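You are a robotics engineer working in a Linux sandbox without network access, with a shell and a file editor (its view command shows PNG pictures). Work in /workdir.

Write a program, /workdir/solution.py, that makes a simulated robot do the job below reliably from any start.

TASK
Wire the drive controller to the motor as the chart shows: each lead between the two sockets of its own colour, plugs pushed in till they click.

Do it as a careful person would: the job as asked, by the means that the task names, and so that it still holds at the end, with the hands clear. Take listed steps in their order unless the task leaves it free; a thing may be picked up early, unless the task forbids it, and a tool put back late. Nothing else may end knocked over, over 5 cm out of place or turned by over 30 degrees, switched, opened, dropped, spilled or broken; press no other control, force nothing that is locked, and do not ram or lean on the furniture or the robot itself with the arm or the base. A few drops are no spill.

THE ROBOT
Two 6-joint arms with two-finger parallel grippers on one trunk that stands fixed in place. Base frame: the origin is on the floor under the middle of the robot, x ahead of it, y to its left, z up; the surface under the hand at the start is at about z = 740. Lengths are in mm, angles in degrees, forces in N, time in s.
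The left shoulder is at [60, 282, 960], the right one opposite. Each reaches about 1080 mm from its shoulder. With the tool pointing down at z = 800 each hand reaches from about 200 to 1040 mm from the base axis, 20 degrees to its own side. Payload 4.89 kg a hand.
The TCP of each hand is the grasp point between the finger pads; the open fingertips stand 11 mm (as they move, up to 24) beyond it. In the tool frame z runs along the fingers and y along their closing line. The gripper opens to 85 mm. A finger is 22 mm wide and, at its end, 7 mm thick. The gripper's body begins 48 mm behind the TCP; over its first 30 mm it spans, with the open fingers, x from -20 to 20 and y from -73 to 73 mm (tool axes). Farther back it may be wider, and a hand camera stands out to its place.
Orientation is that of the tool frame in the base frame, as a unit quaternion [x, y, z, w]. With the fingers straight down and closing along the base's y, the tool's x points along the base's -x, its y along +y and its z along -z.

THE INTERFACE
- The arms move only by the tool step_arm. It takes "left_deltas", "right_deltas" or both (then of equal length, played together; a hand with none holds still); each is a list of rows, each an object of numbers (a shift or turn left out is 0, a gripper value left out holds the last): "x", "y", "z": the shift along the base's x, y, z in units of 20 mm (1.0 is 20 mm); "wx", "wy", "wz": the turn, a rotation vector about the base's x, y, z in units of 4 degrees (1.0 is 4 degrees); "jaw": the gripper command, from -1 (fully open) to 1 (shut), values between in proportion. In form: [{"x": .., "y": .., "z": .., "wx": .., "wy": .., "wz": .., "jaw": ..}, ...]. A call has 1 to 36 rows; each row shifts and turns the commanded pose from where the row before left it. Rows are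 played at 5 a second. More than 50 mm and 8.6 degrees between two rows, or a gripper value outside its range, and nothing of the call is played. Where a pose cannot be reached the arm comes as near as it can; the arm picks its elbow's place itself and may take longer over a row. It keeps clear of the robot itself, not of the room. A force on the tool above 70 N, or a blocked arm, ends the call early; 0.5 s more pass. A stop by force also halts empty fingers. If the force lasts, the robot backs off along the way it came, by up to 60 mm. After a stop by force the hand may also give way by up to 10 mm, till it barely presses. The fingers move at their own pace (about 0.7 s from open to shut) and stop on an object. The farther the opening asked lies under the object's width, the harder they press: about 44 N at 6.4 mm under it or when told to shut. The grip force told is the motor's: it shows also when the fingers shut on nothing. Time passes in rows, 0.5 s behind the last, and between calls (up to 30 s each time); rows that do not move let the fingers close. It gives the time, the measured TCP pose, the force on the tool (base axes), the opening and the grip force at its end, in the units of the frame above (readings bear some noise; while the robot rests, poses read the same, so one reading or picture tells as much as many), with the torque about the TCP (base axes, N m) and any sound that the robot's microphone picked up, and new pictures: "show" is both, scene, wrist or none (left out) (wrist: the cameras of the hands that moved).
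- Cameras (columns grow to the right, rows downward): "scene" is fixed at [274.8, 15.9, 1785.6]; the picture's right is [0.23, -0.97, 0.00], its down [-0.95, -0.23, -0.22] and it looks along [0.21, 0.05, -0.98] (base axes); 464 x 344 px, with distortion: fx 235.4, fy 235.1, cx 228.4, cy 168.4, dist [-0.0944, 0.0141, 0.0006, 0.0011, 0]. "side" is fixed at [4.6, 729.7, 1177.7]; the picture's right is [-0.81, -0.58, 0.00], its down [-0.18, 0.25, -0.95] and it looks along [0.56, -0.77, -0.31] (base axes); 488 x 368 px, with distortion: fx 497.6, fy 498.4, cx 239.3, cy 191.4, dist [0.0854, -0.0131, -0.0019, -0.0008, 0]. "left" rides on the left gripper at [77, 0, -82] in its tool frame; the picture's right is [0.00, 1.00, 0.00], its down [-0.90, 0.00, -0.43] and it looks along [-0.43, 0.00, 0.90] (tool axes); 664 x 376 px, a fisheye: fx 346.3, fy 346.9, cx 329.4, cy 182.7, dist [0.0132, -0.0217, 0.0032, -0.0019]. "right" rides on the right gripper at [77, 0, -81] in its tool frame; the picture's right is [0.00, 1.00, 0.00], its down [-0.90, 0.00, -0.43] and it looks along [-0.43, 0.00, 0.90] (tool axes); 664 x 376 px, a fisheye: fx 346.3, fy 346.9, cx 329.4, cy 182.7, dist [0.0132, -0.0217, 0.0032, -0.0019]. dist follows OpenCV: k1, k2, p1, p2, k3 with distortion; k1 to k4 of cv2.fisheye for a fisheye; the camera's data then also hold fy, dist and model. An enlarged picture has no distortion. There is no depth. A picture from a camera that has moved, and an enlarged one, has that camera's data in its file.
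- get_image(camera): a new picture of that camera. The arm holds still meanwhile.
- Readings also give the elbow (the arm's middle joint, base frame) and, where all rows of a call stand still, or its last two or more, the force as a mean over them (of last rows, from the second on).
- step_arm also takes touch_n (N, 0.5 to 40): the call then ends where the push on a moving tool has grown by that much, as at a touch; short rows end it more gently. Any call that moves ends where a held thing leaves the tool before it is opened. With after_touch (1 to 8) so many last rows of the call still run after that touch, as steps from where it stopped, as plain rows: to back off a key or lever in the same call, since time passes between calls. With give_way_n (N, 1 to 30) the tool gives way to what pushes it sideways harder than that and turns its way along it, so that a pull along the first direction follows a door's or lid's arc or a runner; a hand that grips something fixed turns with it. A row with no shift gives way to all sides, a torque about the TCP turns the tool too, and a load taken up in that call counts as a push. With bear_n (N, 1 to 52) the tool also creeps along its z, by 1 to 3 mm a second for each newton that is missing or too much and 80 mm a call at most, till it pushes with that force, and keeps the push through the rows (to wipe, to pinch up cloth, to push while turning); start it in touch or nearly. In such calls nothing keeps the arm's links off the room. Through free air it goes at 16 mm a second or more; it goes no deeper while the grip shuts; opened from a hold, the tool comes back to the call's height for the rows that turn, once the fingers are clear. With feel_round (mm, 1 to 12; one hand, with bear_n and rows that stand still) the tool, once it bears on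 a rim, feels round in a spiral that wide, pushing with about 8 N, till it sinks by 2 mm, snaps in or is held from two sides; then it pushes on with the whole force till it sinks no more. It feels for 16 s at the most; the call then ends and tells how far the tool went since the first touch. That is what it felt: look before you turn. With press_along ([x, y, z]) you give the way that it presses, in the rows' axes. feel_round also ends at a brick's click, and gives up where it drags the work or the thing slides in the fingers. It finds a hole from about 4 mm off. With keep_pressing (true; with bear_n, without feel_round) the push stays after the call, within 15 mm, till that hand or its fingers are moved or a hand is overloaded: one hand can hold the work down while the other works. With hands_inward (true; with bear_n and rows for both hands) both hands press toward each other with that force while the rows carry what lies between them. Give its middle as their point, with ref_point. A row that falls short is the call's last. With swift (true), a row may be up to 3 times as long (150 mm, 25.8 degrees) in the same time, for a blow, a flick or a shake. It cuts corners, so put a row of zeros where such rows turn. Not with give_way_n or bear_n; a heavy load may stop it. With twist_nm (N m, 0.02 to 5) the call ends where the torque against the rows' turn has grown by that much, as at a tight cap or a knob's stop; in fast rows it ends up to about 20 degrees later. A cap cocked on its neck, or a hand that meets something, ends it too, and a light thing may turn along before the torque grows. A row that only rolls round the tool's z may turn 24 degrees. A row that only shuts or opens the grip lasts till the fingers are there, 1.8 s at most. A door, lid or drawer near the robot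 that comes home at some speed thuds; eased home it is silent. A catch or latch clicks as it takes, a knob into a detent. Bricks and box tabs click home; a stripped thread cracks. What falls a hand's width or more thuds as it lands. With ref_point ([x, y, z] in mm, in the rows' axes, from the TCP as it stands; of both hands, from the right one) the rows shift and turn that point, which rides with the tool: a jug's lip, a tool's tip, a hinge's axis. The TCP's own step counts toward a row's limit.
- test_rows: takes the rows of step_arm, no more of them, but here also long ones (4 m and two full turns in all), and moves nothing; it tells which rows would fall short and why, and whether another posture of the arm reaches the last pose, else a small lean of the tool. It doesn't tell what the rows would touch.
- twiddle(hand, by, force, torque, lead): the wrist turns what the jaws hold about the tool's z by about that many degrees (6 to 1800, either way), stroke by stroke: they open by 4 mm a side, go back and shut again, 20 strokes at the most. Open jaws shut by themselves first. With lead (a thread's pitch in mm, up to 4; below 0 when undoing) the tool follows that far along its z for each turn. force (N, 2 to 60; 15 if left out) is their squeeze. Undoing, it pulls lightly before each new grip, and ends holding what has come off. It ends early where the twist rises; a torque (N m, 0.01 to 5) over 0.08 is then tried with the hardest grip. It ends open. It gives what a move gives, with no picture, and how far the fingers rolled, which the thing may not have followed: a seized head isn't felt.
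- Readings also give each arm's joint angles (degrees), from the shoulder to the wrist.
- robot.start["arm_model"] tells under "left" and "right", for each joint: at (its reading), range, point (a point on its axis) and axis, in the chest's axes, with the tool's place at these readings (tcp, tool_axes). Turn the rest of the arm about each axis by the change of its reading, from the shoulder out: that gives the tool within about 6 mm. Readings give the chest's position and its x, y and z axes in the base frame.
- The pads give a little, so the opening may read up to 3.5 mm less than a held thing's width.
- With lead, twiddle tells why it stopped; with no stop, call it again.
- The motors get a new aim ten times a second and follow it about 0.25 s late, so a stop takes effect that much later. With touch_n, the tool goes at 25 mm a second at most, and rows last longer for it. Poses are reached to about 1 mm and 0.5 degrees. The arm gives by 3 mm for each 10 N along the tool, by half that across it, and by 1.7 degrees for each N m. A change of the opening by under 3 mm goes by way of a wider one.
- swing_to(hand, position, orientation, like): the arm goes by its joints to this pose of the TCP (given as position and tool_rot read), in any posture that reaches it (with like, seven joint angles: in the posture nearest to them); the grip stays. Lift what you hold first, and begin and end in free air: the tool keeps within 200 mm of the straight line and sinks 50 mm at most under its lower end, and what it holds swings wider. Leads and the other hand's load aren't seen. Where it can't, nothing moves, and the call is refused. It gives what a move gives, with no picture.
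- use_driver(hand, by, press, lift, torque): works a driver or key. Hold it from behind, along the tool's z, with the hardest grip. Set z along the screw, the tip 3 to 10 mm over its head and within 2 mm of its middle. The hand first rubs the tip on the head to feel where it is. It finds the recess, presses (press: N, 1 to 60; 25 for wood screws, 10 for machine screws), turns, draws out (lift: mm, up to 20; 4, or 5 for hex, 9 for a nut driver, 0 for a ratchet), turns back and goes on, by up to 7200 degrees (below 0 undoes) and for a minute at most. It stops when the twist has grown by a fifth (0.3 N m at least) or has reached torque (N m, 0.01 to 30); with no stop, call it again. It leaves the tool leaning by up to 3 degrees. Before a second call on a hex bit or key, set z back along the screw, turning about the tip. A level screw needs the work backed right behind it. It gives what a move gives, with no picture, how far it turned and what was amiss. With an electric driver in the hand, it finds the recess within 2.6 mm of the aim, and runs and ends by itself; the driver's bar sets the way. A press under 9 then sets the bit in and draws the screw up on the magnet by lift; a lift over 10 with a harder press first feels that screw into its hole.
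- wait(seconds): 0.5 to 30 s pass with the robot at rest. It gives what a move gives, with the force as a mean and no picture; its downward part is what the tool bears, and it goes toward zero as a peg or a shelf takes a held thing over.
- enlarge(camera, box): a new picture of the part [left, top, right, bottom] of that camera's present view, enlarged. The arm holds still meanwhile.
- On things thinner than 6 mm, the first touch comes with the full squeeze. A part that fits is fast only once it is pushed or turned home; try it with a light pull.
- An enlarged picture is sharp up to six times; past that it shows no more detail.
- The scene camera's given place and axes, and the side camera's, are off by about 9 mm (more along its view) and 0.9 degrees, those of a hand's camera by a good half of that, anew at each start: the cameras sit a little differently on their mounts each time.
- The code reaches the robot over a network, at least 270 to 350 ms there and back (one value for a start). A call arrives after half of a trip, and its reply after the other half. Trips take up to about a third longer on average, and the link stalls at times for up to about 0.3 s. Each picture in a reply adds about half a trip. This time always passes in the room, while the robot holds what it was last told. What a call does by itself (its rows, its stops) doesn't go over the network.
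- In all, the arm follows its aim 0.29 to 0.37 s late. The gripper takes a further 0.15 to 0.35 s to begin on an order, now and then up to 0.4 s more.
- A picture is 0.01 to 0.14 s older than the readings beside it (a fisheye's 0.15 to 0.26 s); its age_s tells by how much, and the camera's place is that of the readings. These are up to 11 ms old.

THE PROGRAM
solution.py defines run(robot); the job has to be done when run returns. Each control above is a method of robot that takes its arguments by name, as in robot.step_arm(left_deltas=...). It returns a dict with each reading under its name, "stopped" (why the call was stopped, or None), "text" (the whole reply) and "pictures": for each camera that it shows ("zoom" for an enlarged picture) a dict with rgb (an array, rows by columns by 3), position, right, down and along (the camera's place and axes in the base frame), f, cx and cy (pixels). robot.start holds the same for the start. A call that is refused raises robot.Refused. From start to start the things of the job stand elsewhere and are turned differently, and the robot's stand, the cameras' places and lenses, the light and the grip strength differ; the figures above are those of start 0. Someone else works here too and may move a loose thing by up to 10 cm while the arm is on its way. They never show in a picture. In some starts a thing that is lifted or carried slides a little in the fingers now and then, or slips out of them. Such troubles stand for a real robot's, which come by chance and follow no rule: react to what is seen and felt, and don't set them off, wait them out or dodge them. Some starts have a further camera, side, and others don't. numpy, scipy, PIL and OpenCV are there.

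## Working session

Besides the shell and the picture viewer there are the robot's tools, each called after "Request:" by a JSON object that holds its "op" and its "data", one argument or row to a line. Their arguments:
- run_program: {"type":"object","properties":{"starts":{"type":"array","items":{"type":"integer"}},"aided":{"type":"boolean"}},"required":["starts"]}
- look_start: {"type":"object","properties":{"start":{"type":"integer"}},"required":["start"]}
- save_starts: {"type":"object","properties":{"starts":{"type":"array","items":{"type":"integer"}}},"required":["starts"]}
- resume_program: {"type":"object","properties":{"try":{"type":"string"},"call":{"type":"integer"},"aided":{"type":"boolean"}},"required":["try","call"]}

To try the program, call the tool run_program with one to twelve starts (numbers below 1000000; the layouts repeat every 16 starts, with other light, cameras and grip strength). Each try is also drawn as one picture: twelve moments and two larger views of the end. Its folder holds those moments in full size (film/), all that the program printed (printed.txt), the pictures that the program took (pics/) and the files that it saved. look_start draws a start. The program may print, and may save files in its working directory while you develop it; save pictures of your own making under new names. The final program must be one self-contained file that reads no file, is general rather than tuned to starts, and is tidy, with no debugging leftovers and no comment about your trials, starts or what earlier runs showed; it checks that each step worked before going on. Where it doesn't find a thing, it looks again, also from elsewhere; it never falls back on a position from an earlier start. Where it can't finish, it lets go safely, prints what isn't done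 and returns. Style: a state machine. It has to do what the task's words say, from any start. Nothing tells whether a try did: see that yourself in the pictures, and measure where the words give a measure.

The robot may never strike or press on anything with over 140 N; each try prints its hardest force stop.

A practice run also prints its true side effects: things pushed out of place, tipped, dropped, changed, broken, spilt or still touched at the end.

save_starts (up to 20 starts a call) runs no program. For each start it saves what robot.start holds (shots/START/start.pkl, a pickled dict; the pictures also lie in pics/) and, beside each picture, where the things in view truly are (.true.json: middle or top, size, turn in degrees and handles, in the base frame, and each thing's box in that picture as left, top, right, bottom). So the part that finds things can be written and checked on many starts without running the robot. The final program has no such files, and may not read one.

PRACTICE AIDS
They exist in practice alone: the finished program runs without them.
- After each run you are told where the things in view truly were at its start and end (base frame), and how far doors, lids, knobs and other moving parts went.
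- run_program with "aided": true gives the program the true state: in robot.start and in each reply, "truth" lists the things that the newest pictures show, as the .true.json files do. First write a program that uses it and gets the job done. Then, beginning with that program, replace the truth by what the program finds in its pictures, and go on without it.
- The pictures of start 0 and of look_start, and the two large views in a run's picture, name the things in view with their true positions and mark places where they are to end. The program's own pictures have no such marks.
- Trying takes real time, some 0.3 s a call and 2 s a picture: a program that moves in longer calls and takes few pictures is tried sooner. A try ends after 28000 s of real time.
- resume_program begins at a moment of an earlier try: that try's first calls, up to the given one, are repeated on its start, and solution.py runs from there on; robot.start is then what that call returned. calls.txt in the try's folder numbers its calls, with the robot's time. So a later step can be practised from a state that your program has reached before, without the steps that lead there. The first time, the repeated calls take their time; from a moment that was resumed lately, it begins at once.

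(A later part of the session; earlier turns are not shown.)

View /workdir/runs/017_start150/film.png

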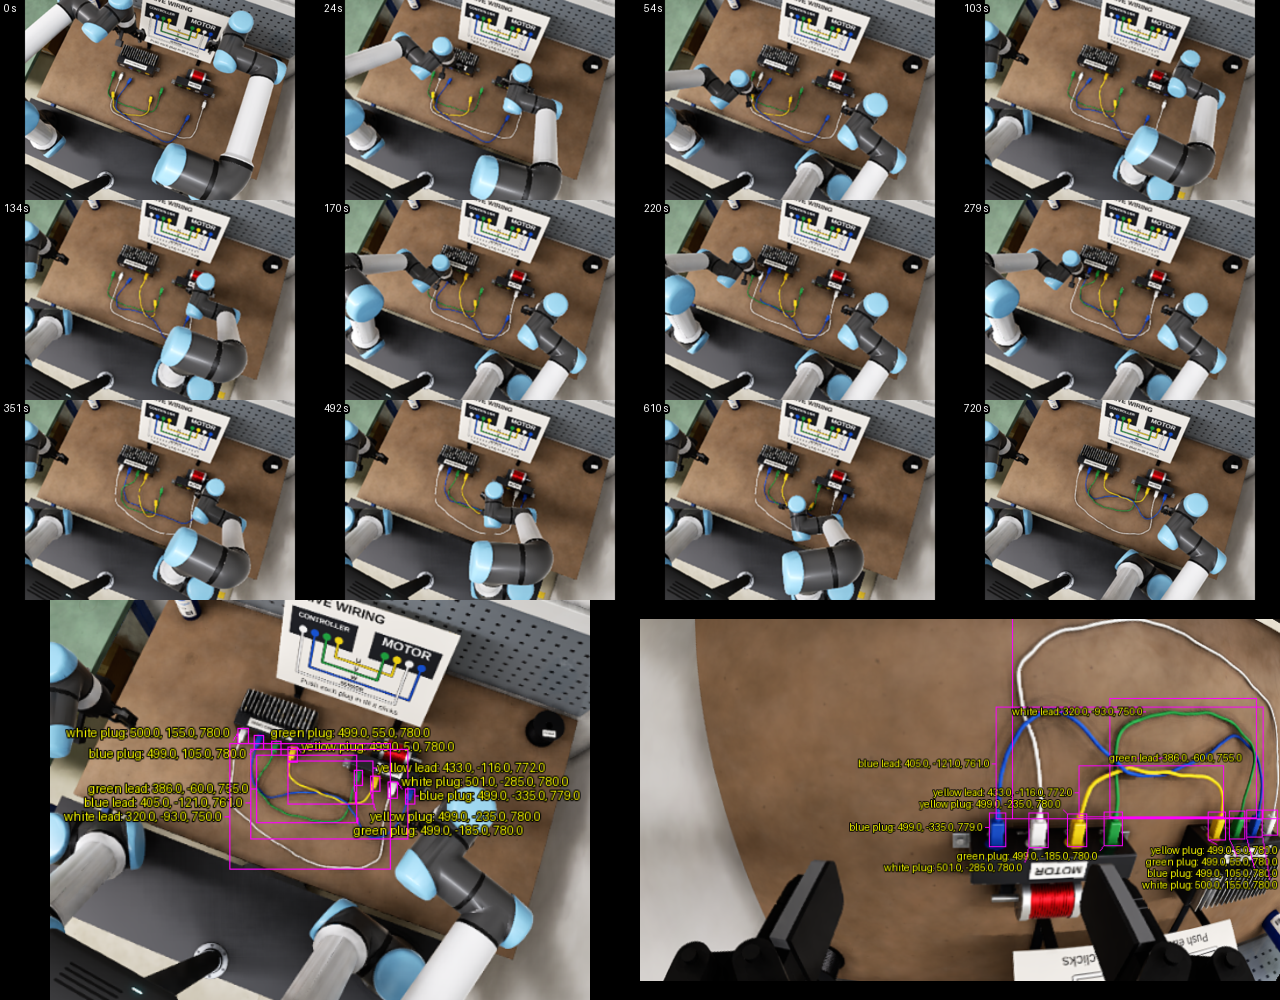

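```bash
cd /workdir && sed -n 640,1265p solution.py
```

```text
        return View(self.picture(hand), self.mounts[hand])

    def zoom(self, hand, wide, point, span):
        """An enlarged picture, span mm wide at the point; `wide` is a plain view from the same pose."""
        size = np.array(wide.rgb.shape[1::-1])
        half = int(np.clip(0.5 * span * wide.focal[0] / np.linalg.norm(point - wide.frame.pos), 56, size[1] // 2))
        u, v = np.clip(np.round(wide.project(point)), half, size - half).astype(int).tolist()
        reply = self.call("enlarge", camera=hand, box=[u - half, v - half, u + half, v + half])
        return View(reply["pictures"]["zoom"], self.mounts[hand])

    def play(self, rows, show=False, **options):
        """Play rows for one hand or both; returns why the robot stopped early, if it did."""
        count = len(next(iter(rows.values())))
        for first in range(0, count, 36):
            part = {f"{hand}_deltas": hand_rows[first:first + 36] for hand, hand_rows in rows.items()}
            if show and first + 36 >= count:
                part["show"] = "wrist"
            self.reading = self.call("step_arm", **part, **options)
            if self.reading["stopped"]:
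                break
        return self.reading["stopped"]

    def move(self, paths, speed=160.0, opening=None, settle=2, **options):
        """Move hands along lists of poses, all with the same number of legs."""
        rows = {hand: [] for hand in paths}
        poses = {hand: [self.tool(hand), *path] for hand, path in paths.items()}
        for leg in range(len(next(iter(paths.values())))):
            steps = {hand: Frame(p[leg + 1].pos - p[leg].pos, p[leg + 1].rot @ p[leg].rot.T).six()
                     for hand, p in poses.items()}
            count = int(max(max(np.linalg.norm(s[:3]) / (speed / 5), np.linalg.norm(s[3:]) / 7.0)
                            for s in steps.values())) + 1
            for hand, step in steps.items():
                rows[hand] += [self._row(step / count)] * count
        for hand in rows:
            rows[hand] += [self._row(np.zeros(6))] * settle
            if opening and hand in opening:
                rows[hand] = [dict(row, jaw=self._jaw(opening[hand])) for row in rows[hand]]
        return self.play(rows, **options)

    def nudge(self, hand, shift, speed=12.0, settle=2, **options):
        """Shift the commanded pose, so that a push that is on stays on."""
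        count = int(np.linalg.norm(shift) / (speed / 5)) + 1
        rows = [self._row(np.r_[shift / count, 0, 0, 0])] * count + [self._row(np.zeros(6))] * settle
        return self.play({hand: rows}, **options)

    def grip(self, hand, opening, show=False):
        self.play({hand: [{"jaw": self._jaw(opening)}]}, show)

    @staticmethod
    def _row(step):
        return dict(zip(("x", "y", "z", "wx", "wy", "wz"), (step / [20, 20, 20, 4, 4, 4]).tolist()))

    @staticmethod
    def _jaw(opening):
        return float(np.clip(1.0 - 2.0 * opening / FULL_OPENING, -1.0, 1.0))


def looking_at(point, distance, rot):
    """The tool pose of this orientation whose camera has the point in the middle of its picture."""
    return Frame(point - rot @ (distance * CAMERA_AIM + CAMERA_IN_TOOL), rot)


def grip_yaw(plug):
    """The hand's yaw for gripping a plug: from behind, or from the front if it points away from the units."""
    return plug.yaw if abs(plug.yaw) < 100 else plug.yaw - np.copysign(180, plug.yaw)


# ---------------------------------------------------------------- the job

# Tool poses (x, y to the hand's side, z, tilt) from which the units are looked for.
LOOKOUTS = [(420, 220, 1010, 15), (330, 270, 1010, 25), (520, 310, 1020, 20), (400, 490, 1050, 20)]
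# Views of a unit (yaw, tilt, roll, distance).
CALIBRATION_VIEWS = [(0, 22, 0, 280), (0, 18, 20, 220), (28, 30, 0, 200), (0, 36, 0, 200),
                     (-28, 30, 0, 200), (0, 18, -20, 220), (0, 2, 0, 215)]
INSPECTION_VIEWS = [(0, -10, 0, 250), (0, 22, 0, 240)]
# Camera places over the bench (ahead of a unit's sockets, to the hand's side, above them).
SURVEY_PLACES = [(-170, 0, 330), (-120, 110, 300), (-230, -20, 380), (-90, -20, 260)]
# Where to aim (sideways, up) beside the socket's measured middle, push by push.
AIMS = [(0.0, 0.0), (0.0, 0.0), (1.2, 1.0), (-1.2, -1.0)]
# A short lead is taut once both its ends are in; it is closed late, so that no other plug gets hooked under it.
CLOSING_COST = {"yellow": 12.0, "green": 1.5, "blue": 0.0, "white": 0.0}

CLEAR_HEIGHT = 75.0
CARRY_HEIGHT = 62.0
STAND_OFF = 72.0
SEATED_LENGTH = 58.0
LAST_GAP = 5.0
SEATING_PUSH = 15.0
HARDEST_PUSH = 26.0
TEST_PULL = 5.0
LIGHT_TOUCH = 4.0
MOST_TRIES = 14
MOST_INSPECTIONS = 30


class Errand(Enum):
    PLUG_IN = "carry it to its socket"
    PRESS_HOME = "it hangs in its socket and needs a push"
    MOVE_ASIDE = "lay it down elsewhere, the right way round"
    ROLL_OVER = "its flat blade stands on edge; tip it over"


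@dataclass
class Job:
    """One plug, the unit that it is meant for, and what is to be done with it next."""
    hand: str
    colour: str
    plug: Frame
    errand: Errand = Errand.PLUG_IN
    entry: Frame = None
    grasp: Frame = None
    opening: float = 0.0
    tip_covered: bool = False
    in_tool: Frame = None
    in_camera: Frame = None
    pushes: int = 0

    @property
    def key(self):
        return self.hand, self.colour


class Wiring:
    """The state machine. Each state is a method that returns the next one."""

    def __init__(self, robot):
        self.arms = Arms(robot)
        self.panels = {}
        self.bench_z = NOMINAL_BENCH_Z
        self.map = None
        self.job = None
        self.seated = set()     # plugs that are in their sockets
        self.home = set()       # plugs that the last inspection saw fully home
        self.in_doubt = False   # whether a plug may hang half way in
        self.tries = dict.fromkeys(PLUGS, 0)
        self.setbacks = dict.fromkeys(PLUGS, 0)
        self.presses = dict.fromkeys(PLUGS, 0)
        self.mirages = []
        self.vain_surveys = 0
        self.inspections = 0

    def run(self):
        state = self.find_sockets
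        while state is not None:
            try:
                state = state()
            except self.arms.robot.Refused as refusal:
                print("A call was refused:", refusal)
                leaving = state in (self.let_go, self.rise, self.park)
                state = self.report if leaving else self.let_go if self.job else self.park

    def find_sockets(self):
        """Look ahead with both hands till the sockets of two units are seen."""
        found = []
        for x, y, z, tilt in LOOKOUTS:
            self.arms.move({h: [Frame([x, SIDE[h] * y, z], hand_down(tilt=tilt))] for h in HANDS},
                           opening=dict.fromkeys(HANDS, FULL_OPENING), show=True)
            for hand in HANDS:
                found += [(hand, panel) for panel in find_panels(self.arms.view(hand))]
            ys = [panel.frame.pos[1] for _, panel in found]
            if found and np.ptp(ys) > 4 * SOCKET_PITCH:
                for hand in HANDS:
                    own = [(seer != hand, k) for k, (seer, _) in enumerate(found)
                           if SIDE[hand] * (ys[k] - (min(ys) + max(ys)) / 2) > 0]
                    self.panels[hand] = found[min(own)[1]][1]
                return self.calibrate
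        print("The sockets of the two units were not found.")
        return self.park

    def calibrate(self):
        """View each unit from several sides, for its sockets' places and the camera's true mount."""
        pictures = {hand: [] for hand in HANDS}
        for further in (0.0, 40.0):
            for yaw, tilt, roll, distance in CALIBRATION_VIEWS:
                self.view_units(yaw, tilt, roll, distance + further)
                for hand in HANDS:
                    pictures[hand].append(self.arms.picture(hand))
            fits = {hand: calibrate(pictures[hand], self.panels[hand]) for hand in HANDS}
            if all(misfit < 0.5 for _, _, misfit in fits.values()):
                for hand, (mount, panel, _) in fits.items():
                    self.arms.mounts[hand], self.panels[hand] = mount, panel
                self.bench_z = np.mean([p.frame.pos[2] for p in self.panels.values()]) - SOCKET_HEIGHT
                return self.survey
        print("The sockets could not be measured.")
        return self.park

    def survey(self):
        """Map the bench from above, and choose the plug to take next. A pop means that a plug has come out."""
        if self.arms.heard("pop") or self.in_doubt or self.seated == set(PLUGS):
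            return self.inspect
        self.map_bench(*SURVEY_PLACES[self.vain_surveys % len(SURVEY_PLACES)])
        jobs = self.possible_jobs()
        if not jobs:
            self.vain_surveys += 1
            return self.inspect if self.vain_surveys < 2 * len(SURVEY_PLACES) else self.park
        self.vain_surveys = 0
        job = min(jobs, key=lambda job: self.job_cost(job, jobs))
        buried = [other for other in jobs if self.buries(job, other)]
        self.take_on(replace(buried[0], errand=Errand.MOVE_ASIDE) if buried else job)
        return self.aim

    def aim(self):
        """Look straight down on the plug, measure it closely and plan the grasp."""
        job = self.job
        panel = self.panels[job.hand].frame
        rot = hand_down(grip_yaw(job.plug), tilt=-15)
        self.go_alone(Frame(job.plug.pos + 225 * UP - rot @ CAMERA_IN_TOOL, rot))
        near, plug, share = self.locate_plug()
        if share < 0.4:
            self.mirages.append((job.colour, job.plug.pos))
            return self.tow if near.foreign(job.colour, job.plug, (-16, 16), (-8, 8)).mean() > 0.4 else self.rise

        job.plug = Frame.level([*plug.pos[:2], np.clip(plug.pos[2], near.z, near.z + 18)], plug.yaw)
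        width = np.abs(plug.rot[2, [2, 1]]) @ [BODY_WIDTH[job.colour], BODY_HEIGHT - BODY_ROUNDING]
        place = near.grip_place(job.colour, job.plug, max(width, BODY_WIDTH[job.colour]))
        if place is None or not self.has_room(job.plug @ Frame([-place[0], 0, 0])) or self.setbacks[job.key] > 2:
            return self.tow
        if grip_yaw(job.plug) != job.plug.yaw:
            job.errand = Errand.MOVE_ASIDE
        back, job.opening = place
        job.tip_covered = near.foreign(job.colour, job.plug, (0, 36), (-16, 16)).sum() > 90
        crowded = near.foreign(job.colour, job.plug, (-back - 13, -back + 13), (-22, 22)).sum() > 15
        self.plan_grasp(back, depth=2.5 if crowded else 6.0)
        spot = near.way_in(job.colour, job.plug, back, allowed=lambda point: panel.local(point)[0] < -SEATED_LENGTH)
        job.entry = Frame(job.plug([*spot, BODY_HEIGHT / 2 + 3.0 + FINGER_REACH]), job.grasp.rot)
        return self.reach

    def tow(self):
        """Grip the cable of a plug that cannot be taken where it lies, and drag it away from the unit."""
        arms, job = self.arms, self.job
        self.setbacks[job.key] = 0
        panel = self.panels[job.hand].frame
        place = self.map.tow_place(job.colour, job.plug, allowed=self.has_room)
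        if place is None:
            return self.rise
        grasp = Frame([*place.pos[:2], self.bench_z + FINGER_REACH + 1.0], hand_down(grip_yaw(place)))
        self.come_above(grasp, opening=18.0)
        arms.move({job.hand: [grasp]}, speed=25, settle=1, touch_n=LIGHT_TOUCH)
        arms.grip(job.hand, 1.5)
        on_sleeve = np.linalg.norm(place.pos - job.plug.pos) < BODY_LENGTH / 2 + SLEEVE_LENGTH + FINGER_WIDTH / 2 + 3
        if CABLE_RADIUS < arms.opening(job.hand) < 2 * (SLEEVE_RADII[0] if on_sleeve else CABLE_RADIUS) + 2.0:
            plug_x, grip_x = panel.local([job.plug.pos, grasp.pos])[:, 0]
            way = max(plug_x - grip_x + 10.0, plug_x + 115.0)
            end = grasp.shifted(-np.clip(way, 20.0, max(grip_x + 290.0, 20.0)) * panel.rot[:, 0])
            path = [grasp.shifted(14 * UP), end.shifted(14 * UP), end.shifted(5 * UP)]
            arms.move({job.hand: path}, speed=25, touch_n=LIGHT_TOUCH)
        return self.let_go

    def reach(self):
        """Bring the shut fingers just above the plug, pushing aside the cables that hang over it, and open them."""
        arms, job = self.arms, self.job
        above = job.grasp.at_height(job.entry.pos[2])
        self.come_above(job.entry, opening=1.0)
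        arms.move({job.hand: [job.entry, above]}, speed=25, settle=0, touch_n=LIGHT_TOUCH)
        arms.grip(job.hand, job.opening, show=True)
        return self.centre if np.linalg.norm(arms.tool(job.hand).pos - above.pos) < 5.0 else self.rise

    def centre(self):
        """Look between the open fingers. Follow a plug that has shifted, but not one that a cable drags along."""
        arms, job = self.arms, self.job
        for play, leeway in ((1.5, 9.0), (2.5, 0.0)):
            _, plug, share = self.locate_plug()
            ahead, aside, _ = np.abs(job.plug.local(plug.pos))
            if share > 0.3 and ahead < 2 + play and aside < play:
                return self.grasp
            shift = Frame.level([*plug.pos[:2], job.plug.pos[2]], plug.yaw) @ job.plug.inverse()
            job.plug, job.grasp = shift @ job.plug, shift @ job.grasp
            if share < 0.3 or aside >= leeway or not self.has_room(Frame.level(job.grasp.pos, job.plug.yaw)):
                break
            arms.move({job.hand: [job.grasp.at_height(job.entry.pos[2])]}, speed=15, touch_n=LIGHT_TOUCH, show=True)
        self.setbacks[job.key] += 1
        return self.rise

    def grasp(self):
        """Go down around the plug, feel and see that it is alone between the fingers, and close on it."""
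        arms, job = self.arms, self.job
        arms.move({job.hand: [job.grasp]}, speed=25, settle=1, touch_n=LIGHT_TOUCH)
        if arms.tool(job.hand).pos[2] - FINGER_REACH > job.plug.pos[2] + 1.5:
            return self.rise
        arms.grip(job.hand, BODY_WIDTH[job.colour] + 3.5)
        if arms.squeeze(job.hand) > LIGHT_TOUCH:
            self.setbacks[job.key] += 1
            return self.let_go
        arms.grip(job.hand, 0.0, show=True)
        tool = arms.tool(job.hand)
        job.in_tool = tool.inverse() @ job.plug
        job.in_tool.pos[1] = 0.0
        bare = open_share(arms.view(job.hand), tool @ job.in_tool, job.colour)
        if job.errand is Errand.PRESS_HOME:
            return self.straighten if self.holds_plug() else self.let_go
        if job.colour == "white" and abs(arms.opening(job.hand) - BODY_HEIGHT) < 0.7:
            job.errand = Errand.ROLL_OVER
        elif not self.holds_plug():
            return self.let_go
        fussy = job.errand is Errand.PLUG_IN and self.tries[job.key] < 3
        return self.carry if bare > (0.85 if fussy else 0.3) else self.let_go

    def carry(self):
        """Draw the plug from under any cable on its tip, lift it over the other leads and bring it near its socket."""
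        arms, job = self.arms, self.job
        start = arms.tool(job.hand).shifted(4 * UP)
        path = [start, start.shifted(-30 * job.plug.rot[:, 0])] if job.tip_covered else [start]
< truncated lines 303-325 >
...0 and depth < FINGER_REACH + 1.0 and abs(job.in_tool.rot[2, 0]) < 0.35
        return self.align if firm else self.set_down

    def align(self):
        """Set the plug's tip just before the hole, going by the camera's pose."""
        arms, job = self.arms, self.job
        socket = self.panels[job.hand].socket(job.colour)
        aim = socket([-LAST_GAP, *AIMS[job.pushes]])
        job.pushes += 1
        above = self.tool_before_socket(LAST_GAP + 4).at_height(arms.tool(job.hand).pos[2])
        if arms.move({job.hand: [above, self.tool_before_socket(LAST_GAP)]}, speed=25, touch_n=6, show=True):
            return self.withdraw
        for _ in range(3):
            error = aim - (arms.view(job.hand).frame @ job.in_camera)(plug_tip(job.colour))
            if abs(error[1]) < 0.45 and abs(error[2]) < 0.7:
                break
            arms.nudge(job.hand, 0.6 * error, show=True)
        return self.insert

    def insert(self):
        """Push the plug into the hole, step by step, till it clicks."""
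        arms, job = self.arms, self.job
        pin = PIN_LENGTH[job.colour]
        self.in_doubt = True
        arms.clicked()
        goal = max(4.0, self.depth() + 3.0)
        for _ in range(7):
            self.push_on(goal - self.depth())
            depth, push = self.depth(), -self.socket_force()[0]
            if not self.holds_plug():
                return self.let_go
            if arms.clicked():
                return self.test
            if job.errand is Errand.PRESS_HOME and push > SEATING_PUSH and depth > pin - 1.5:
                return self.test
            if push > (9.0 if depth < 2.0 else HARDEST_PUSH) or depth > pin + 2.5:
                break
            goal = max(pin, depth) + 1.5
        return self.test if job.errand is Errand.PRESS_HOME else self.withdraw

    def test(self):
        """Press the plug fully home and pull lightly; one that has clicked, with nothing pinched, stays put."""
        self.bear(SEATING_PUSH)
        home = self.depth()
        for _ in range(5):
            self.bear(-TEST_PULL)
            if home - self.depth() > 1.2:
                return self.withdraw
            if self.socket_force()[0] > 0.75 * TEST_PULL:
                break
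        self.bear(3.0)
        self.seated.add(self.job.key)
        self.in_doubt = self.job.errand is Errand.PRESS_HOME
        return self.let_go

    def withdraw(self):
        """Draw the plug back from the socket, to measure it anew or to lay it down."""
        arms, job = self.arms, self.job
        ahead = self.panels[job.hand].frame.rot[:, 0]
        tool = arms.tool(job.hand)
        out = tool.shifted(-(max(self.depth(), -LAST_GAP) + 10.0) * ahead)
        back = self.at_carry_height(self.tool_before_socket(STAND_OFF))
        if arms.move({job.hand: [out, back]}, speed=25, touch_n=30, show=True) or not self.holds_plug():
            return self.let_go
        job.errand = Errand.PLUG_IN
        return self.measure if job.pushes < len(AIMS) else self.set_down

    def set_down(self):
        """Lay the plug on a free spot of the bench, for a new grasp."""
        arms, job = self.arms, self.job
        socket, now = self.panels[job.hand].socket(job.colour), arms.tool(job.hand) @ job.in_tool

        def cost(spot):
            return self.map.foreign(job.colour, spot, (-24, 32), (-26, 26)).sum() + np.linalg.norm(spot.pos - now.pos)

        spots = [socket @ Frame([x, y, 0]) for x in range(-175, -99, 15) for y in range(-90, 91, 10)]
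        roll = 55.0 * (-1) ** self.tries[job.key] if job.errand is Errand.ROLL_OVER else 0.0
        rot = hand_down(np.clip(grip_yaw(now) - now.yaw, -90, 90), roll=roll)
        above = self.at_carry_height(Frame(min(spots, key=cost).pos - rot @ job.in_tool.pos, rot))
        arms.move({job.hand: [above]}, speed=25, touch_n=6)
        down = arms.tool(job.hand).at_height(self.bench_z + FINGER_REACH + (10.0 if roll else 1.0))
        arms.move({job.hand: [down]}, speed=25, settle=0, touch_n=6)
        return self.let_go

    def let_go(self):
        """Open the fingers a little."""
        self.arms.grip(self.job.hand, max(BODY_WIDTH[self.job.colour], self.arms.opening(self.job.hand)) + 8.0)
        return self.rise

    def rise(self):
        """Take the fingers straight up, clear of the leads."""
        hand = self.job.hand
        self.arms.move({hand: [self.arms.tool(hand).at_height(self.bench_z + 120)]}, speed=70, settle=0)
        self.job = None
        return self.survey

    def inspect(self):
        """Look at all sockets from two sides, and see which of them hold a plug that is fully home."""
        self.inspections += 1
        views = {hand: [] for hand in HANDS}
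        for view in INSPECTION_VIEWS:
            self.view_units(*view)
            for hand, panel in self.panels.items():
                views[hand].append(self.arms.zoom(hand, self.arms.view(hand), panel.frame([-20, 0, 0]), 210.0))
        self.seated, self.home, hanging = set(), set(), []
        for key in PLUGS:
            hand, colour = key
            seat = self.panels[hand].seat(colour)
            plug, share = fit_socketed_plug(views[hand], colour, seat)
            if share > 0.35:
                self.seated.add(key)
                if -seat.local(plug.pos)[0] < min(0.8 + 0.4 * self.presses[key], 1.6):
                    self.home.add(key)
                elif self.tries[key] < MOST_TRIES:
                    hanging.append(Job(hand, colour, plug, Errand.PRESS_HOME))
        self.in_doubt = bool(hanging)
        if self.inspections >= MOST_INSPECTIONS or (self.seated == set(PLUGS) and not hanging):
            return self.park
        if not hanging:
            return self.survey
        self.take_on(min(hanging, key=lambda job: self.tries[job.key]))
        return self.regrip

    def regrip(self):
        """Come above a plug that hangs in its socket."""
        job = self.job
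        job.opening = BODY_WIDTH[job.colour] + 9.0
        self.plan_grasp(back=4.0, depth=6.0)
        self.go_alone(job.grasp.shifted(90 * UP), opening=job.opening)
        self.arms.move({job.hand: [job.grasp.shifted(35 * UP)]}, speed=60, settle=0)
        return self.grasp

    def straighten(self):
        """Bring a plug that hangs in its socket in line with the hole; if pressing has not helped, begin anew."""
        key = self.job.key
        self.arms.move({self.job.hand: [self.tool_before_socket(-self.depth())]}, speed=10, touch_n=12)
        self.presses[key] += 1
        if self.presses[key] % 3 == 0 and self.tries[key] < MOST_TRIES - 4:
            return self.withdraw
        return self.insert

    def park(self):
        """Take the hands away from the work."""
        if self.panels:
            self.arms.move({hand: [self.parking(hand)] for hand in HANDS})
        return self.report

    def report(self):
        for hand, colour in sorted(set(PLUGS) - self.home):
            print(f"Not done: the {colour} plug of the {hand} unit.")

    # -- moving

    def parking(self, hand):
        x, y, _ = self.panels[hand].frame.pos
        return Frame([x - 150, SIDE[hand] * max(380, SIDE[hand] * y + 110), self.bench_z + 300], hand_down())

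    def go_alone(self, pose, opening=FULL_OPENING):
        """Move the job's hand to a pose while the other makes room."""
        hand = self.job.hand
        self.arms.move({h: [pose if h == hand else self.parking(h)] for h in HANDS}, opening={hand: opening})

    def come_above(self, pose, opening):
        hand = self.job.hand
        heights = self.arms.tool(hand).pos[2], self.bench_z + CLEAR_HEIGHT + FINGER_REACH
        self.arms.move({hand: [pose.at_height(z) for z in heights]}, speed=100, opening={hand: opening})

    def view_units(self, yaw, tilt, roll, distance):
        paths = {hand: [looking_at(panel.frame.pos, distance, panel.frame.rot @ hand_down(yaw, tilt, roll))]
                 for hand, panel in self.panels.items()}
        self.arms.move(paths, opening=dict.fromkeys(HANDS, FULL_OPENING), settle=3, show=True)

    def plan_grasp(self, back, depth):
        """The fingers' middle goes behind the plug's middle by `back`, their tips below it by `depth`."""
        job = self.job
        job.grasp = Frame(job.plug([-back, 0, 0]) + (FINGER_REACH - depth) * UP, hand_down(grip_yaw(job.plug)))

    def at_carry_height(self, tool):
        return tool.at_height(self.bench_z + CARRY_HEIGHT + self.job.in_tool.pos[2])

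    def tool_before_socket(self, gap):
        job = self.job
        plug = self.panels[job.hand].seat(job.colour) @ Frame([-gap - PIN_LENGTH[job.colour], 0, 0])
        return plug @ job.in_tool.inverse()

    def push_on(self, way):
        """Move the plug along the hole, giving way to what pushes it sideways."""
        shift = np.r_[way, (self.socket_force() / STIFFNESS)[1:]]
        self.arms.nudge(self.job.hand, self.panels[self.job.hand].frame.rot @ shift)

    def bear(self, push):
        """Press on the plug in its socket with this force; below zero, pull."""
        self.push_on((self.socket_force()[0] + push) / STIFFNESS[0])

    # -- sensing

    def holds_plug(self):
        return abs(self.arms.opening(self.job.hand) - BODY_WIDTH[self.job.colour]) < 1.5

    def has_room(self, place):
        """Whether the gripper stays clear of the unit and the plugs in it when it grips at this place on the bench."""
        body = self.panels[self.job.hand].frame.local(place(box_corners((-20, 20), (-62, 62), (0,))))
        fingers = place(box_corners((-11, 11), (-21, -10, 0, 10, 21), (0,)))
        return body[:, 0].max() < -4.0 and not any(
            x > -SEATED_LENGTH and abs(y) < 11.0
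            for hand, colour in self.seated for x, y, _ in self.panels[hand].socket(colour).local(fingers))

    def locate_plug(self):
        """A map around the job's plug, with the plug's fitted pose and the share of its outline that was seen."""
        arms, job = self.arms, self.job
        wide = arms.view(job.hand)
        near = self.empty_map(job.plug.pos[:2] - 130, job.plug.pos[:2] + 130)
        near.add(wide, self.in_the_way(job.hand))
        found = [p.pose for p in near.find_plugs(job.colour) if np.linalg.norm(p.pose.pos - job.plug.pos) < 25]
        close = arms.zoom(job.hand, wide, (found + [job.plug])[0].pos, 80.0)
        around = [job.plug @ Frame([x, y, 0]) for x in (0, 12) for y in (0, 8, -8)]
        return near, *best_fit((fit_lying_plug(close, job.colour, rough) for rough in found + around), enough=0.55)

    def socket_force(self):
        return self.arms.force(self.job.hand) @ self.panels[self.job.hand].frame.rot

    def depth(self):
        """How far the held plug's tip is in its socket."""
        job = self.job
        tip = (self.arms.tool(job.hand) @ job.in_tool)(plug_tip(job.colour))
        return self.panels[job.hand].socket(job.colour).local(tip)[0]

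    def empty_map(self, low, high):
        """A map at the height of a lying plug's middle, which ends at the units' faces."""
        face = max(panel.frame.pos[0] for panel in self.panels.values())
        return BenchMap(low, [min(high[0], face - 4), high[1]], self.bench_z + BODY_HEIGHT / 2)

    def in_the_way(self, hand):
        """What hides the bench from a hand's camera: its fingers and the plugs in the sockets."""
        seated = [self.panels[h].seat(c)(box_corners((-27, 19), (-11, 11), (-10, 10))) for h, c in self.seated]
        return [*finger_boxes(self.arms.tool(hand), self.arms.opening(hand)), *seated]

    def map_bench(self, ahead, aside, above):
        rot = hand_down(tilt=-12)
        paths = {hand: [Frame(panel.frame([ahead, SIDE[hand] * aside, above]) - rot @ CAMERA_IN_TOOL, rot)]
                 for hand, panel in self.panels.items()}
        self.arms.move(paths, speed=200, opening=dict.fromkeys(HANDS, FULL_OPENING), show=True)
        left, right = (self.panels[hand].frame.pos for hand in HANDS)
        self.map = self.empty_map([min(left[0], right[0]) - 380, right[1] - 330], [np.inf, left[1] + 330])
        for hand in HANDS:
            self.map.add(self.arms.view(hand), self.in_the_way(hand))

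    # -- choosing

    def take_on(self, job):
        self.job = job
        self.tries[job.key] += 1
        self.setbacks[job.key] += 1
        self.home.discard(job.key)

    def possible_jobs(self):
        """The loose plugs on the map, each with the socket that it belongs in."""
        jobs, unsure = [], []
        middle = np.mean([panel.frame.pos[1] for panel in self.panels.values()])
        for colour in COLOURS:
            hands = [hand for hand in HANDS if (hand, colour) not in self.seated]
            if not hands:
                continue

            def belief(plug):
                misses = sum(c == colour and np.linalg.norm(at - plug.pose.pos) < 20 for c, at in self.mirages)
                return plug.score - 0.15 * misses

            plugs = sorted(self.map.find_plugs(colour), key=belief, reverse=True)[:len(hands)]
            if len(plugs) == len(hands) and belief(plugs[-1]) > 0.75:
                plugs.sort(key=lambda plug: -plug.pose.pos[1])
                jobs += [Job(hand, colour, plug.pose) for hand, plug in zip(hands, plugs)]
            elif plugs and belief(plugs[0]) > 0.45:
                nearest = max(hands, key=lambda hand: SIDE[hand] * (plugs[0].pose.pos[1] - middle))
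                unsure.append(Job(nearest, colour, plugs[0].pose))
        return ([job for job in jobs if self.tries[job.key] < MOST_TRIES]
                or [job for job in unsure if self.tries[job.key] < MOST_TRIES])

    def job_cost(self, job, jobs):
        """Low for a plug that lies free and whose cable will not come to lie on other loose plugs."""

        def covers(first, second):
            socket = self.panels[first.hand].socket(first.colour)
            line = np.linspace(socket([-50, 0, 0]), first.plug([-120, 0, 0]), 40)
            nearness = max(0.0, 1.0 - np.linalg.norm((line - second.plug.pos)[:, :2], axis=1).min() / 35.0)
            return nearness * -socket.local(second.plug.pos)[0] / 100.0

        covered = self.map.foreign(job.colour, job.plug, (-26, 16), (-8, 8)).sum() / 40.0
        crowded = self.map.foreign(job.colour, job.plug, (-17, 9), (-21, 21)).sum() / 150.0
        order = sum(covers(job, other) - covers(other, job) for other in jobs if other is not job)
        buried = sum(self.buries(job, other) for other in jobs)
        closing = CLOSING_COST[job.colour] * any(colour == job.colour for _, colour in self.seated)
        return covered + crowded + order + closing + 20.0 * buried + 1.5 * self.tries[job.key]

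    def buries(self, job, other):
        """Whether the other plug lies so near the job's socket that it could not be gripped afterward."""
        x, y, _ = self.panels[job.hand].socket(job.colour).local(other.plug.pos)
        return other is not job and x > -72 and abs(y) < 34


def run(robot):
    Wiring(robot).run()
```

```bash
cd /workdir/runs && ls 017_start150/pics | grep png | tr '\n' ' '; echo; awk '$2>300' 017_start150/calls.txt | awk '{printf "%s:%s:%s ", $1,$2,substr($4,1,1)}'; echo; cat 017_start150/pics/$(ls 017_start150/pics | grep json | tail -3 | head -1); for d in 016_* 017_*; do echo "$d $(wc -l < $d/calls.txt) calls, $(ls $d/pics | grep -c 'zoom.*png') zooms, $(ls $d/pics | grep -c png) pics"; done
```

```text
000_left.png 000_right.png 000_scene.png 000_side.png 001_left.png 001_right.png 002_left.png 002_right.png 004_left.png 004_right.png 005_left.png 005_right.png 007_left.png 007_right.png 008_left.png 008_right.png 010_left.png 010_right.png 011_left.png 011_right.png 013_left.png 013_right.png 017_left.png 018_zoom.png 022_left.png 023_zoom.png 024_left.png 025_zoom.png 029_left.png 032_left.png 033_zoom.png 034_left.png 048_left.png 048_right.png 051_right.png 052_zoom.png 056_right.png 057_zoom.png 061_right.png 062_right.png 064_zoom.png 065_right.png 076_left.png 076_right.png 079_left.png 080_zoom.png 084_left.png 085_zoom.png 089_left.png 090_left.png 091_zoom.png 092_left.png 094_left.png 104_left.png 104_right.png 107_left.png 108_zoom.png 111_left.png 112_zoom.png 116_left.png 118_left.png 120_zoom.png 121_left.png 122_left.png 132_left.png 132_right.png 135_left.png 136_zoom.png 139_left.png 140_zoom.png 144_left.png 145_left.png 146_zoom.png 147_left.png 148_left.png 160_left.png 160_right.png 162_right.png 163_zoom.png 166_right.png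 168_zoom.png 171_right.png 173_right.png 174_zoom.png 175_right.png 177_right.png 187_left.png 187_right.png 190_right.png 191_zoom.png 194_right.png 195_zoom.png 198_right.png 200_right.png 201_zoom.png 202_right.png 203_right.png 204_right.png 205_right.png 215_left.png 215_right.png 217_right.png 218_zoom.png 222_right.png 223_zoom.png 225_left.png 225_right.png 227_right.png 228_zoom.png 236_left.png 236_right.png 238_right.png 239_zoom.png 242_right.png 244_zoom.png 246_left.png 246_right.png 248_right.png 249_zoom.png 257_left.png 257_right.png 259_right.png 260_zoom.png 263_right.png 264_zoom.png 265_right.png 266_zoom.png 270_right.png 273_left.png 273_right.png 275_right.png 276_zoom.png 279_right.png 280_zoom.png 284_right.png 287_left.png 287_right.png 289_right.png 290_zoom.png 298_left.png 298_right.png 300_right.png 301_zoom.png 304_right.png 305_zoom.png 308_right.png 309_right.png 311_zoom.png 312_right.png 321_left.png 321_right.png 322_zoom.png 323_zoom.png 324_left.png 324_right.png 325_zoom.png 326_zoom.png 332_left.png 343_left.png 343_right.png 344_zoom.png 345_zoom.png 346_left.png 346_right.png 347_zoom.png 348_zoom.png 
122:302.0:s 123:303.6:s 124:305.2:s 125:307.0:s 126:308.6:s 127:310.6:s 128:313.0:s 129:318.9:s 130:319.3:g 131:320.0:e 132:322.7:s 133:326.3:s 134:327.9:s 135:328.6:e 136:330.7:s 137:332.9:s 138:334.5:s 139:342.9:s 140:344.6:s 141:345.1:e 142:350.3:s 143:352.1:s 144:354.4:s 145:356.6:s 146:358.2:s 147:360.2:s 148:361.8:s 149:363.4:s 150:365.2:s 151:366.9:s 152:368.9:s 153:371.9:s 154:377.4:s 155:377.7:g 156:378.4:e 157:381.1:s 158:384.7:s 159:386.5:s 160:387.2:e 161:389.4:s 162:390.9:s 163:392.5:s 164:400.4:s 165:401.0:e 166:406.2:s 167:408.0:s 168:409.7:s 169:411.5:s 170:413.9:s 171:416.2:s 172:417.8:s 173:419.8:s 174:421.4:s 175:423.2:s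 176:424.8:s 177:426.8:s 178:429.7:s 179:434.4:s 180:434.8:g 181:435.5:e 182:438.9:s 183:442.8:s 184:444.4:s 185:445.1:e 186:448.0:s 187:451.1:s 188:455.8:s 189:456.2:g 190:456.9:e 191:462.1:s 192:466.3:s 193:467.9:s 194:470.9:s 195:472.4:s 196:474.6:s 197:478.0:s 198:482.7:s 199:483.0:g 200:483.7:e 201:486.4:s 202:489.8:s 203:491.7:s 204:492.3:e 205:496.7:s 206:499.8:s 207:504.4:s 208:504.8:g 209:505.5:e 210:510.5:s 211:514.5:s 212:516.3:s 213:518.9:s 214:520.7:s 215:522.9:s 216:526.5:s 217:531.1:s 218:531.5:g 219:532.2:e 220:535.0:s 221:538.6:s 222:540.2:s 223:540.9:e 224:543.0:s 225:543.7:e 226:545.7:s 227:547.9:s 228:553.9:s 229:556.1:s 230:558.5:s 231:561.6:s 232:566.3:s 233:566.6:g 234:567.4:e 235:570.0:s 236:573.6:s 237:575.2:s 238:576.0:e 239:578.1:s 240:579.7:s 241:585.6:s 242:587.6:s 243:590.1:s 244:593.1:s 245:597.9:s 246:598.3:g 247:599.0:e 248:603.5:s 249:607.8:s 250:609.5:s 251:612.7:s 252:614.2:s 253:616.4:s 254:620.5:s 255:625.3:s 256:625.6:g 257:626.3:e 258:629.0:s 259:632.7:s 260:634.3:s 261:635.0:e 262:637.1:s 263:639.3:s 264:641.1:s 265:647.8:s 266:648.4:e 267:653.6:s 268:656.0:s 269:658.1:s 270:659.7:s 271:661.7:s 272:663.4:s 273:665.1:s 274:666.7:s 275:668.9:s 276:672.6:s 277:673.3:e 278:673.8:e 279:676.7:s 280:677.3:e 281:677.9:e 282:681.3:s 283:683.5:s 284:686.3:s 285:688.3:s 286:689.9:s 287:691.8:s 288:693.6:s 289:695.5:s 290:697.1:s 291:698.7:s 292:700.7:s 293:702.3:s 294:704.1:s 295:705.7:s 296:707.7:s 297:710.7:s 298:711.4:e 299:711.9:e 300:714.7:s 301:715.4:e 302:715.9:e 303:720.2:s 
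{"position": [341.0, -261.1, 939.7], "right": [-0.0009, 1.0, -0.0016], "down": [0.6741, 0.0018, 0.7387], "along": [0.7387, -0.0004, -0.6741], "f": 346.3, "cx": 329.4, "cy": 182.7, "fy": 346.9, "dist": [0.0132, -0.0217, 0.0032, -0.0019], "model": "fisheye", "age_s": 0.194}016_start102 269 calls, 39 zooms, 146 pics
016_start104 201 calls, 28 zooms, 113 pics
016_start106 242 calls, 34 zooms, 131 pics
016_start107 204 calls, 28 zooms, 117 pics
016_start108 203 calls, 28 zooms, 118 pics
016_start109 230 calls, 32 zooms, 132 pics
016_start112 209 calls, 28 zooms, 124 pics
016_start113 208 calls, 29 zooms, 125 pics
016_start117 199 calls, 28 zooms, 113 pics
016_start126 217 calls, 29 zooms, 124 pics
016_start127 206 calls, 28 zooms, 118 pics
016_start99 240 calls, 32 zooms, 138 pics
017_start130 205 calls, 28 zooms, 117 pics
017_start132 219 calls, 30 zooms, 123 pics
017_start135 206 calls, 28 zooms, 115 pics
017_start137 209 calls, 28 zooms, 120 pics
017_start147 203 calls, 29 zooms, 117 pics
017_start150 303 calls, 45 zooms, 166 pics
017_start154 233 calls, 31 zooms, 131 pics
017_start156 201 calls, 28 zooms, 114 pics
017_start161 202 calls, 28 zooms, 114 pics
017_start171 205 calls, 28 zooms, 119 pics
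017_start174 212 calls, 29 zooms, 120 pics
017_start175 219 calls, 28 zooms, 123 pics
```

```bash
cd /workdir && sed -n 595,640p solution.py; echo ......; sed -n 936,968p solution.py; cat dev/build.sh; sed -n 1,60p dev/show.py
```

```text
# ---------------------------------------------------------------- the robot

class Arms:
    """The robot's calls, in terms of poses; keeps the last readings and what was heard."""

    def __init__(self, robot):
        self.robot = robot
        self.reading = robot.start
        self.mounts = {hand: Frame() for hand in HANDS}
        self.sounds = ""

    def call(self, control, **arguments):
        reply = getattr(self.robot, control)(**arguments)
        self.sounds += str(reply.get("heard") or "")
        return reply

    def heard(self, sound):
        """Whether there was such a sound since the last asking."""
        before, self.sounds = self.sounds, self.sounds.replace(sound, "")
        return sound in before

    def tool(self, hand):
        return Frame(self.reading[f"{hand}_position"], Rotation.from_quat(self.reading[f"{hand}_tool_rot"]).as_matrix())

    def force(self, hand):
        return np.array(self.reading.get(f"{hand}_mean force") or self.reading[f"{hand}_ft_force"], float)

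    def opening(self, hand):
        return self.reading[f"{hand}_gripper_width"]

    def squeeze(self, hand):
        return self.reading[f"{hand}_grip_force"]

    def clicked(self):
        return self.heard("snap") | self.heard("click")

    def picture(self, hand):
        """The picture that came with the last move, or else a new one."""
        pictures = self.reading.get("pictures") or {}
        if hand not in pictures:
            pictures = self.call("get_image", camera=hand)["pictures"]
        return pictures[hand]

    def view(self, hand):
        return View(self.picture(hand), self.mounts[hand])
......

    def carry(self):
        """Draw the plug from under any cable on its tip, lift it over the other leads and bring it near its socket."""
        arms, job = self.arms, self.job
        start = arms.tool(job.hand).shifted(4 * UP)
        path = [start, start.shifted(-30 * job.plug.rot[:, 0])] if job.tip_covered else [start]
        path.append(self.at_carry_height(path[-1]))
        if job.errand is Errand.PLUG_IN:
            path.append(self.at_carry_height(self.tool_before_socket(STAND_OFF)))
        snagged = arms.move({job.hand: path}, speed=25, touch_n=LIGHT_TOUCH, show=True)
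        if arms.opening(job.hand) < BODY_HEIGHT / 2:
            return self.let_go
        if snagged:
            self.setbacks[job.key] += 1
            arms.move({job.hand: [arms.tool(job.hand).at_height(start.pos[2])]}, speed=25, touch_n=10)
            return self.let_go
        return self.measure if job.errand is Errand.PLUG_IN and self.holds_plug() else self.set_down

    def measure(self):
        """Find how the plug sits in the fingers now."""
        arms, job = self.arms, self.job
        tool = arms.tool(job.hand)
        close = arms.zoom(job.hand, arms.view(job.hand), (tool @ job.in_tool).pos, 68.0)
        plug, share = fit_held_plug(close, job.colour, tool, job.in_tool)
        if share < 0.55:
            return self.set_down
        job.in_tool, job.in_camera = tool.inverse() @ plug, close.frame.inverse() @ plug
        back, _, depth = job.in_tool.pos * [-1, 1, 1]
        firm = -2.0 < back < 17.0 and depth < FINGER_REACH + 1.0 and abs(job.in_tool.rot[2, 0]) < 0.35
        return self.align if firm else self.set_down

    def align(self):
        """Set the plug's tip just before the hole, going by the camera's pose."""
#!/bin/bash
cd /workdir/dev
if [ "$1" = final ]; then cat part1.py part2.py part3.py | grep -v '^\s*trace\(_map\)\?(' > ../solution.py
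else cat part1.py part2.py part3.py devtail.py > ../solution.py; fi
cat part1.py part2.py part3.py | grep -v '^\s*trace\(_map\)\?(' > sol.py
python3 -m py_compile ../solution.py
# show.py RUN call call ... : montage of the pictures of these calls (hand as suffix l/r for wides)
from tools import *
import sys
run=sys.argv[1]; D,W=wides(run); D,Z=zooms(run); ims=[]
for a in sys.argv[2:]:
    i=int(a.rstrip('lr'))
    f=Z[i] if i in Z else W[i][{'l':'left','r':'right'}.get(a[-1],list(W[i])[0])]
    im=cv2.imread(f+'.png'); im=cv2.resize(im,(im.shape[1]*376//im.shape[0],376)); cv2.putText(im,a,(4,18),0,.6,(255,0,255),2); ims.append(im)
rows=[[]]
for im in ims:
    if sum(x.shape[1] for x in rows[-1])+im.shape[1]>1750: rows.append([])
    rows[-1].append(im)
rows=[np.hstack(r) for r in rows]; w=max(r.shape[1] for r in rows)
cv2.imwrite('/tmp/a.png',np.vstack([np.pad(r,((0,0),(0,w-r.shape[1]),(0,0))) for r in rows]))
```

```bash
cd /workdir && cat > dev/sheet.py <<'EOF'
# sheet.py RUNDIR first last out : contact sheet of a try's own pictures
import sys, glob, os, cv2, numpy as np
d, a, b, out = sys.argv[1], int(sys.argv[2]), int(sys.argv[3]), sys.argv[4]
H = int(sys.argv[5]) if len(sys.argv) > 5 else 250
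fs = sorted(glob.glob(d + '/pics/*.png'))
nums = [os.path.basename(f)[:3] for f in fs]
ims = []
for f, n in zip(fs, nums):
    if not a <= int(n) <= b or nums.count(n) > 1: continue
    im = cv2.imread(f)
    if 'zoom' not in f: im = im[:, 130:530]
    im = cv2.resize(im, (im.shape[1] * H // im.shape[0], H), interpolation=cv2.INTER_AREA)
    cv2.putText(im, os.path.basename(f)[:-4], (4, 16), 0, .5, (255, 0, 255), 2); ims.append(im)
rows = [[]]
for im in ims:
    if sum(x.shape[1] for x in rows[-1]) + im.shape[1] > 1900: rows.append([])
    rows[-1].append(im)
rows = [np.hstack(r) for r in rows]; w = max(r.shape[1] for r in rows)
cv2.imwrite(out, np.vstack([np.pad(r, ((0, 0), (0, w - r.shape[1]), (0, 0))) for r in rows]))
EOF
python3 dev/sheet.py runs/017_start150 215 348 /tmp/s150.png
```

```text
(no output)
```

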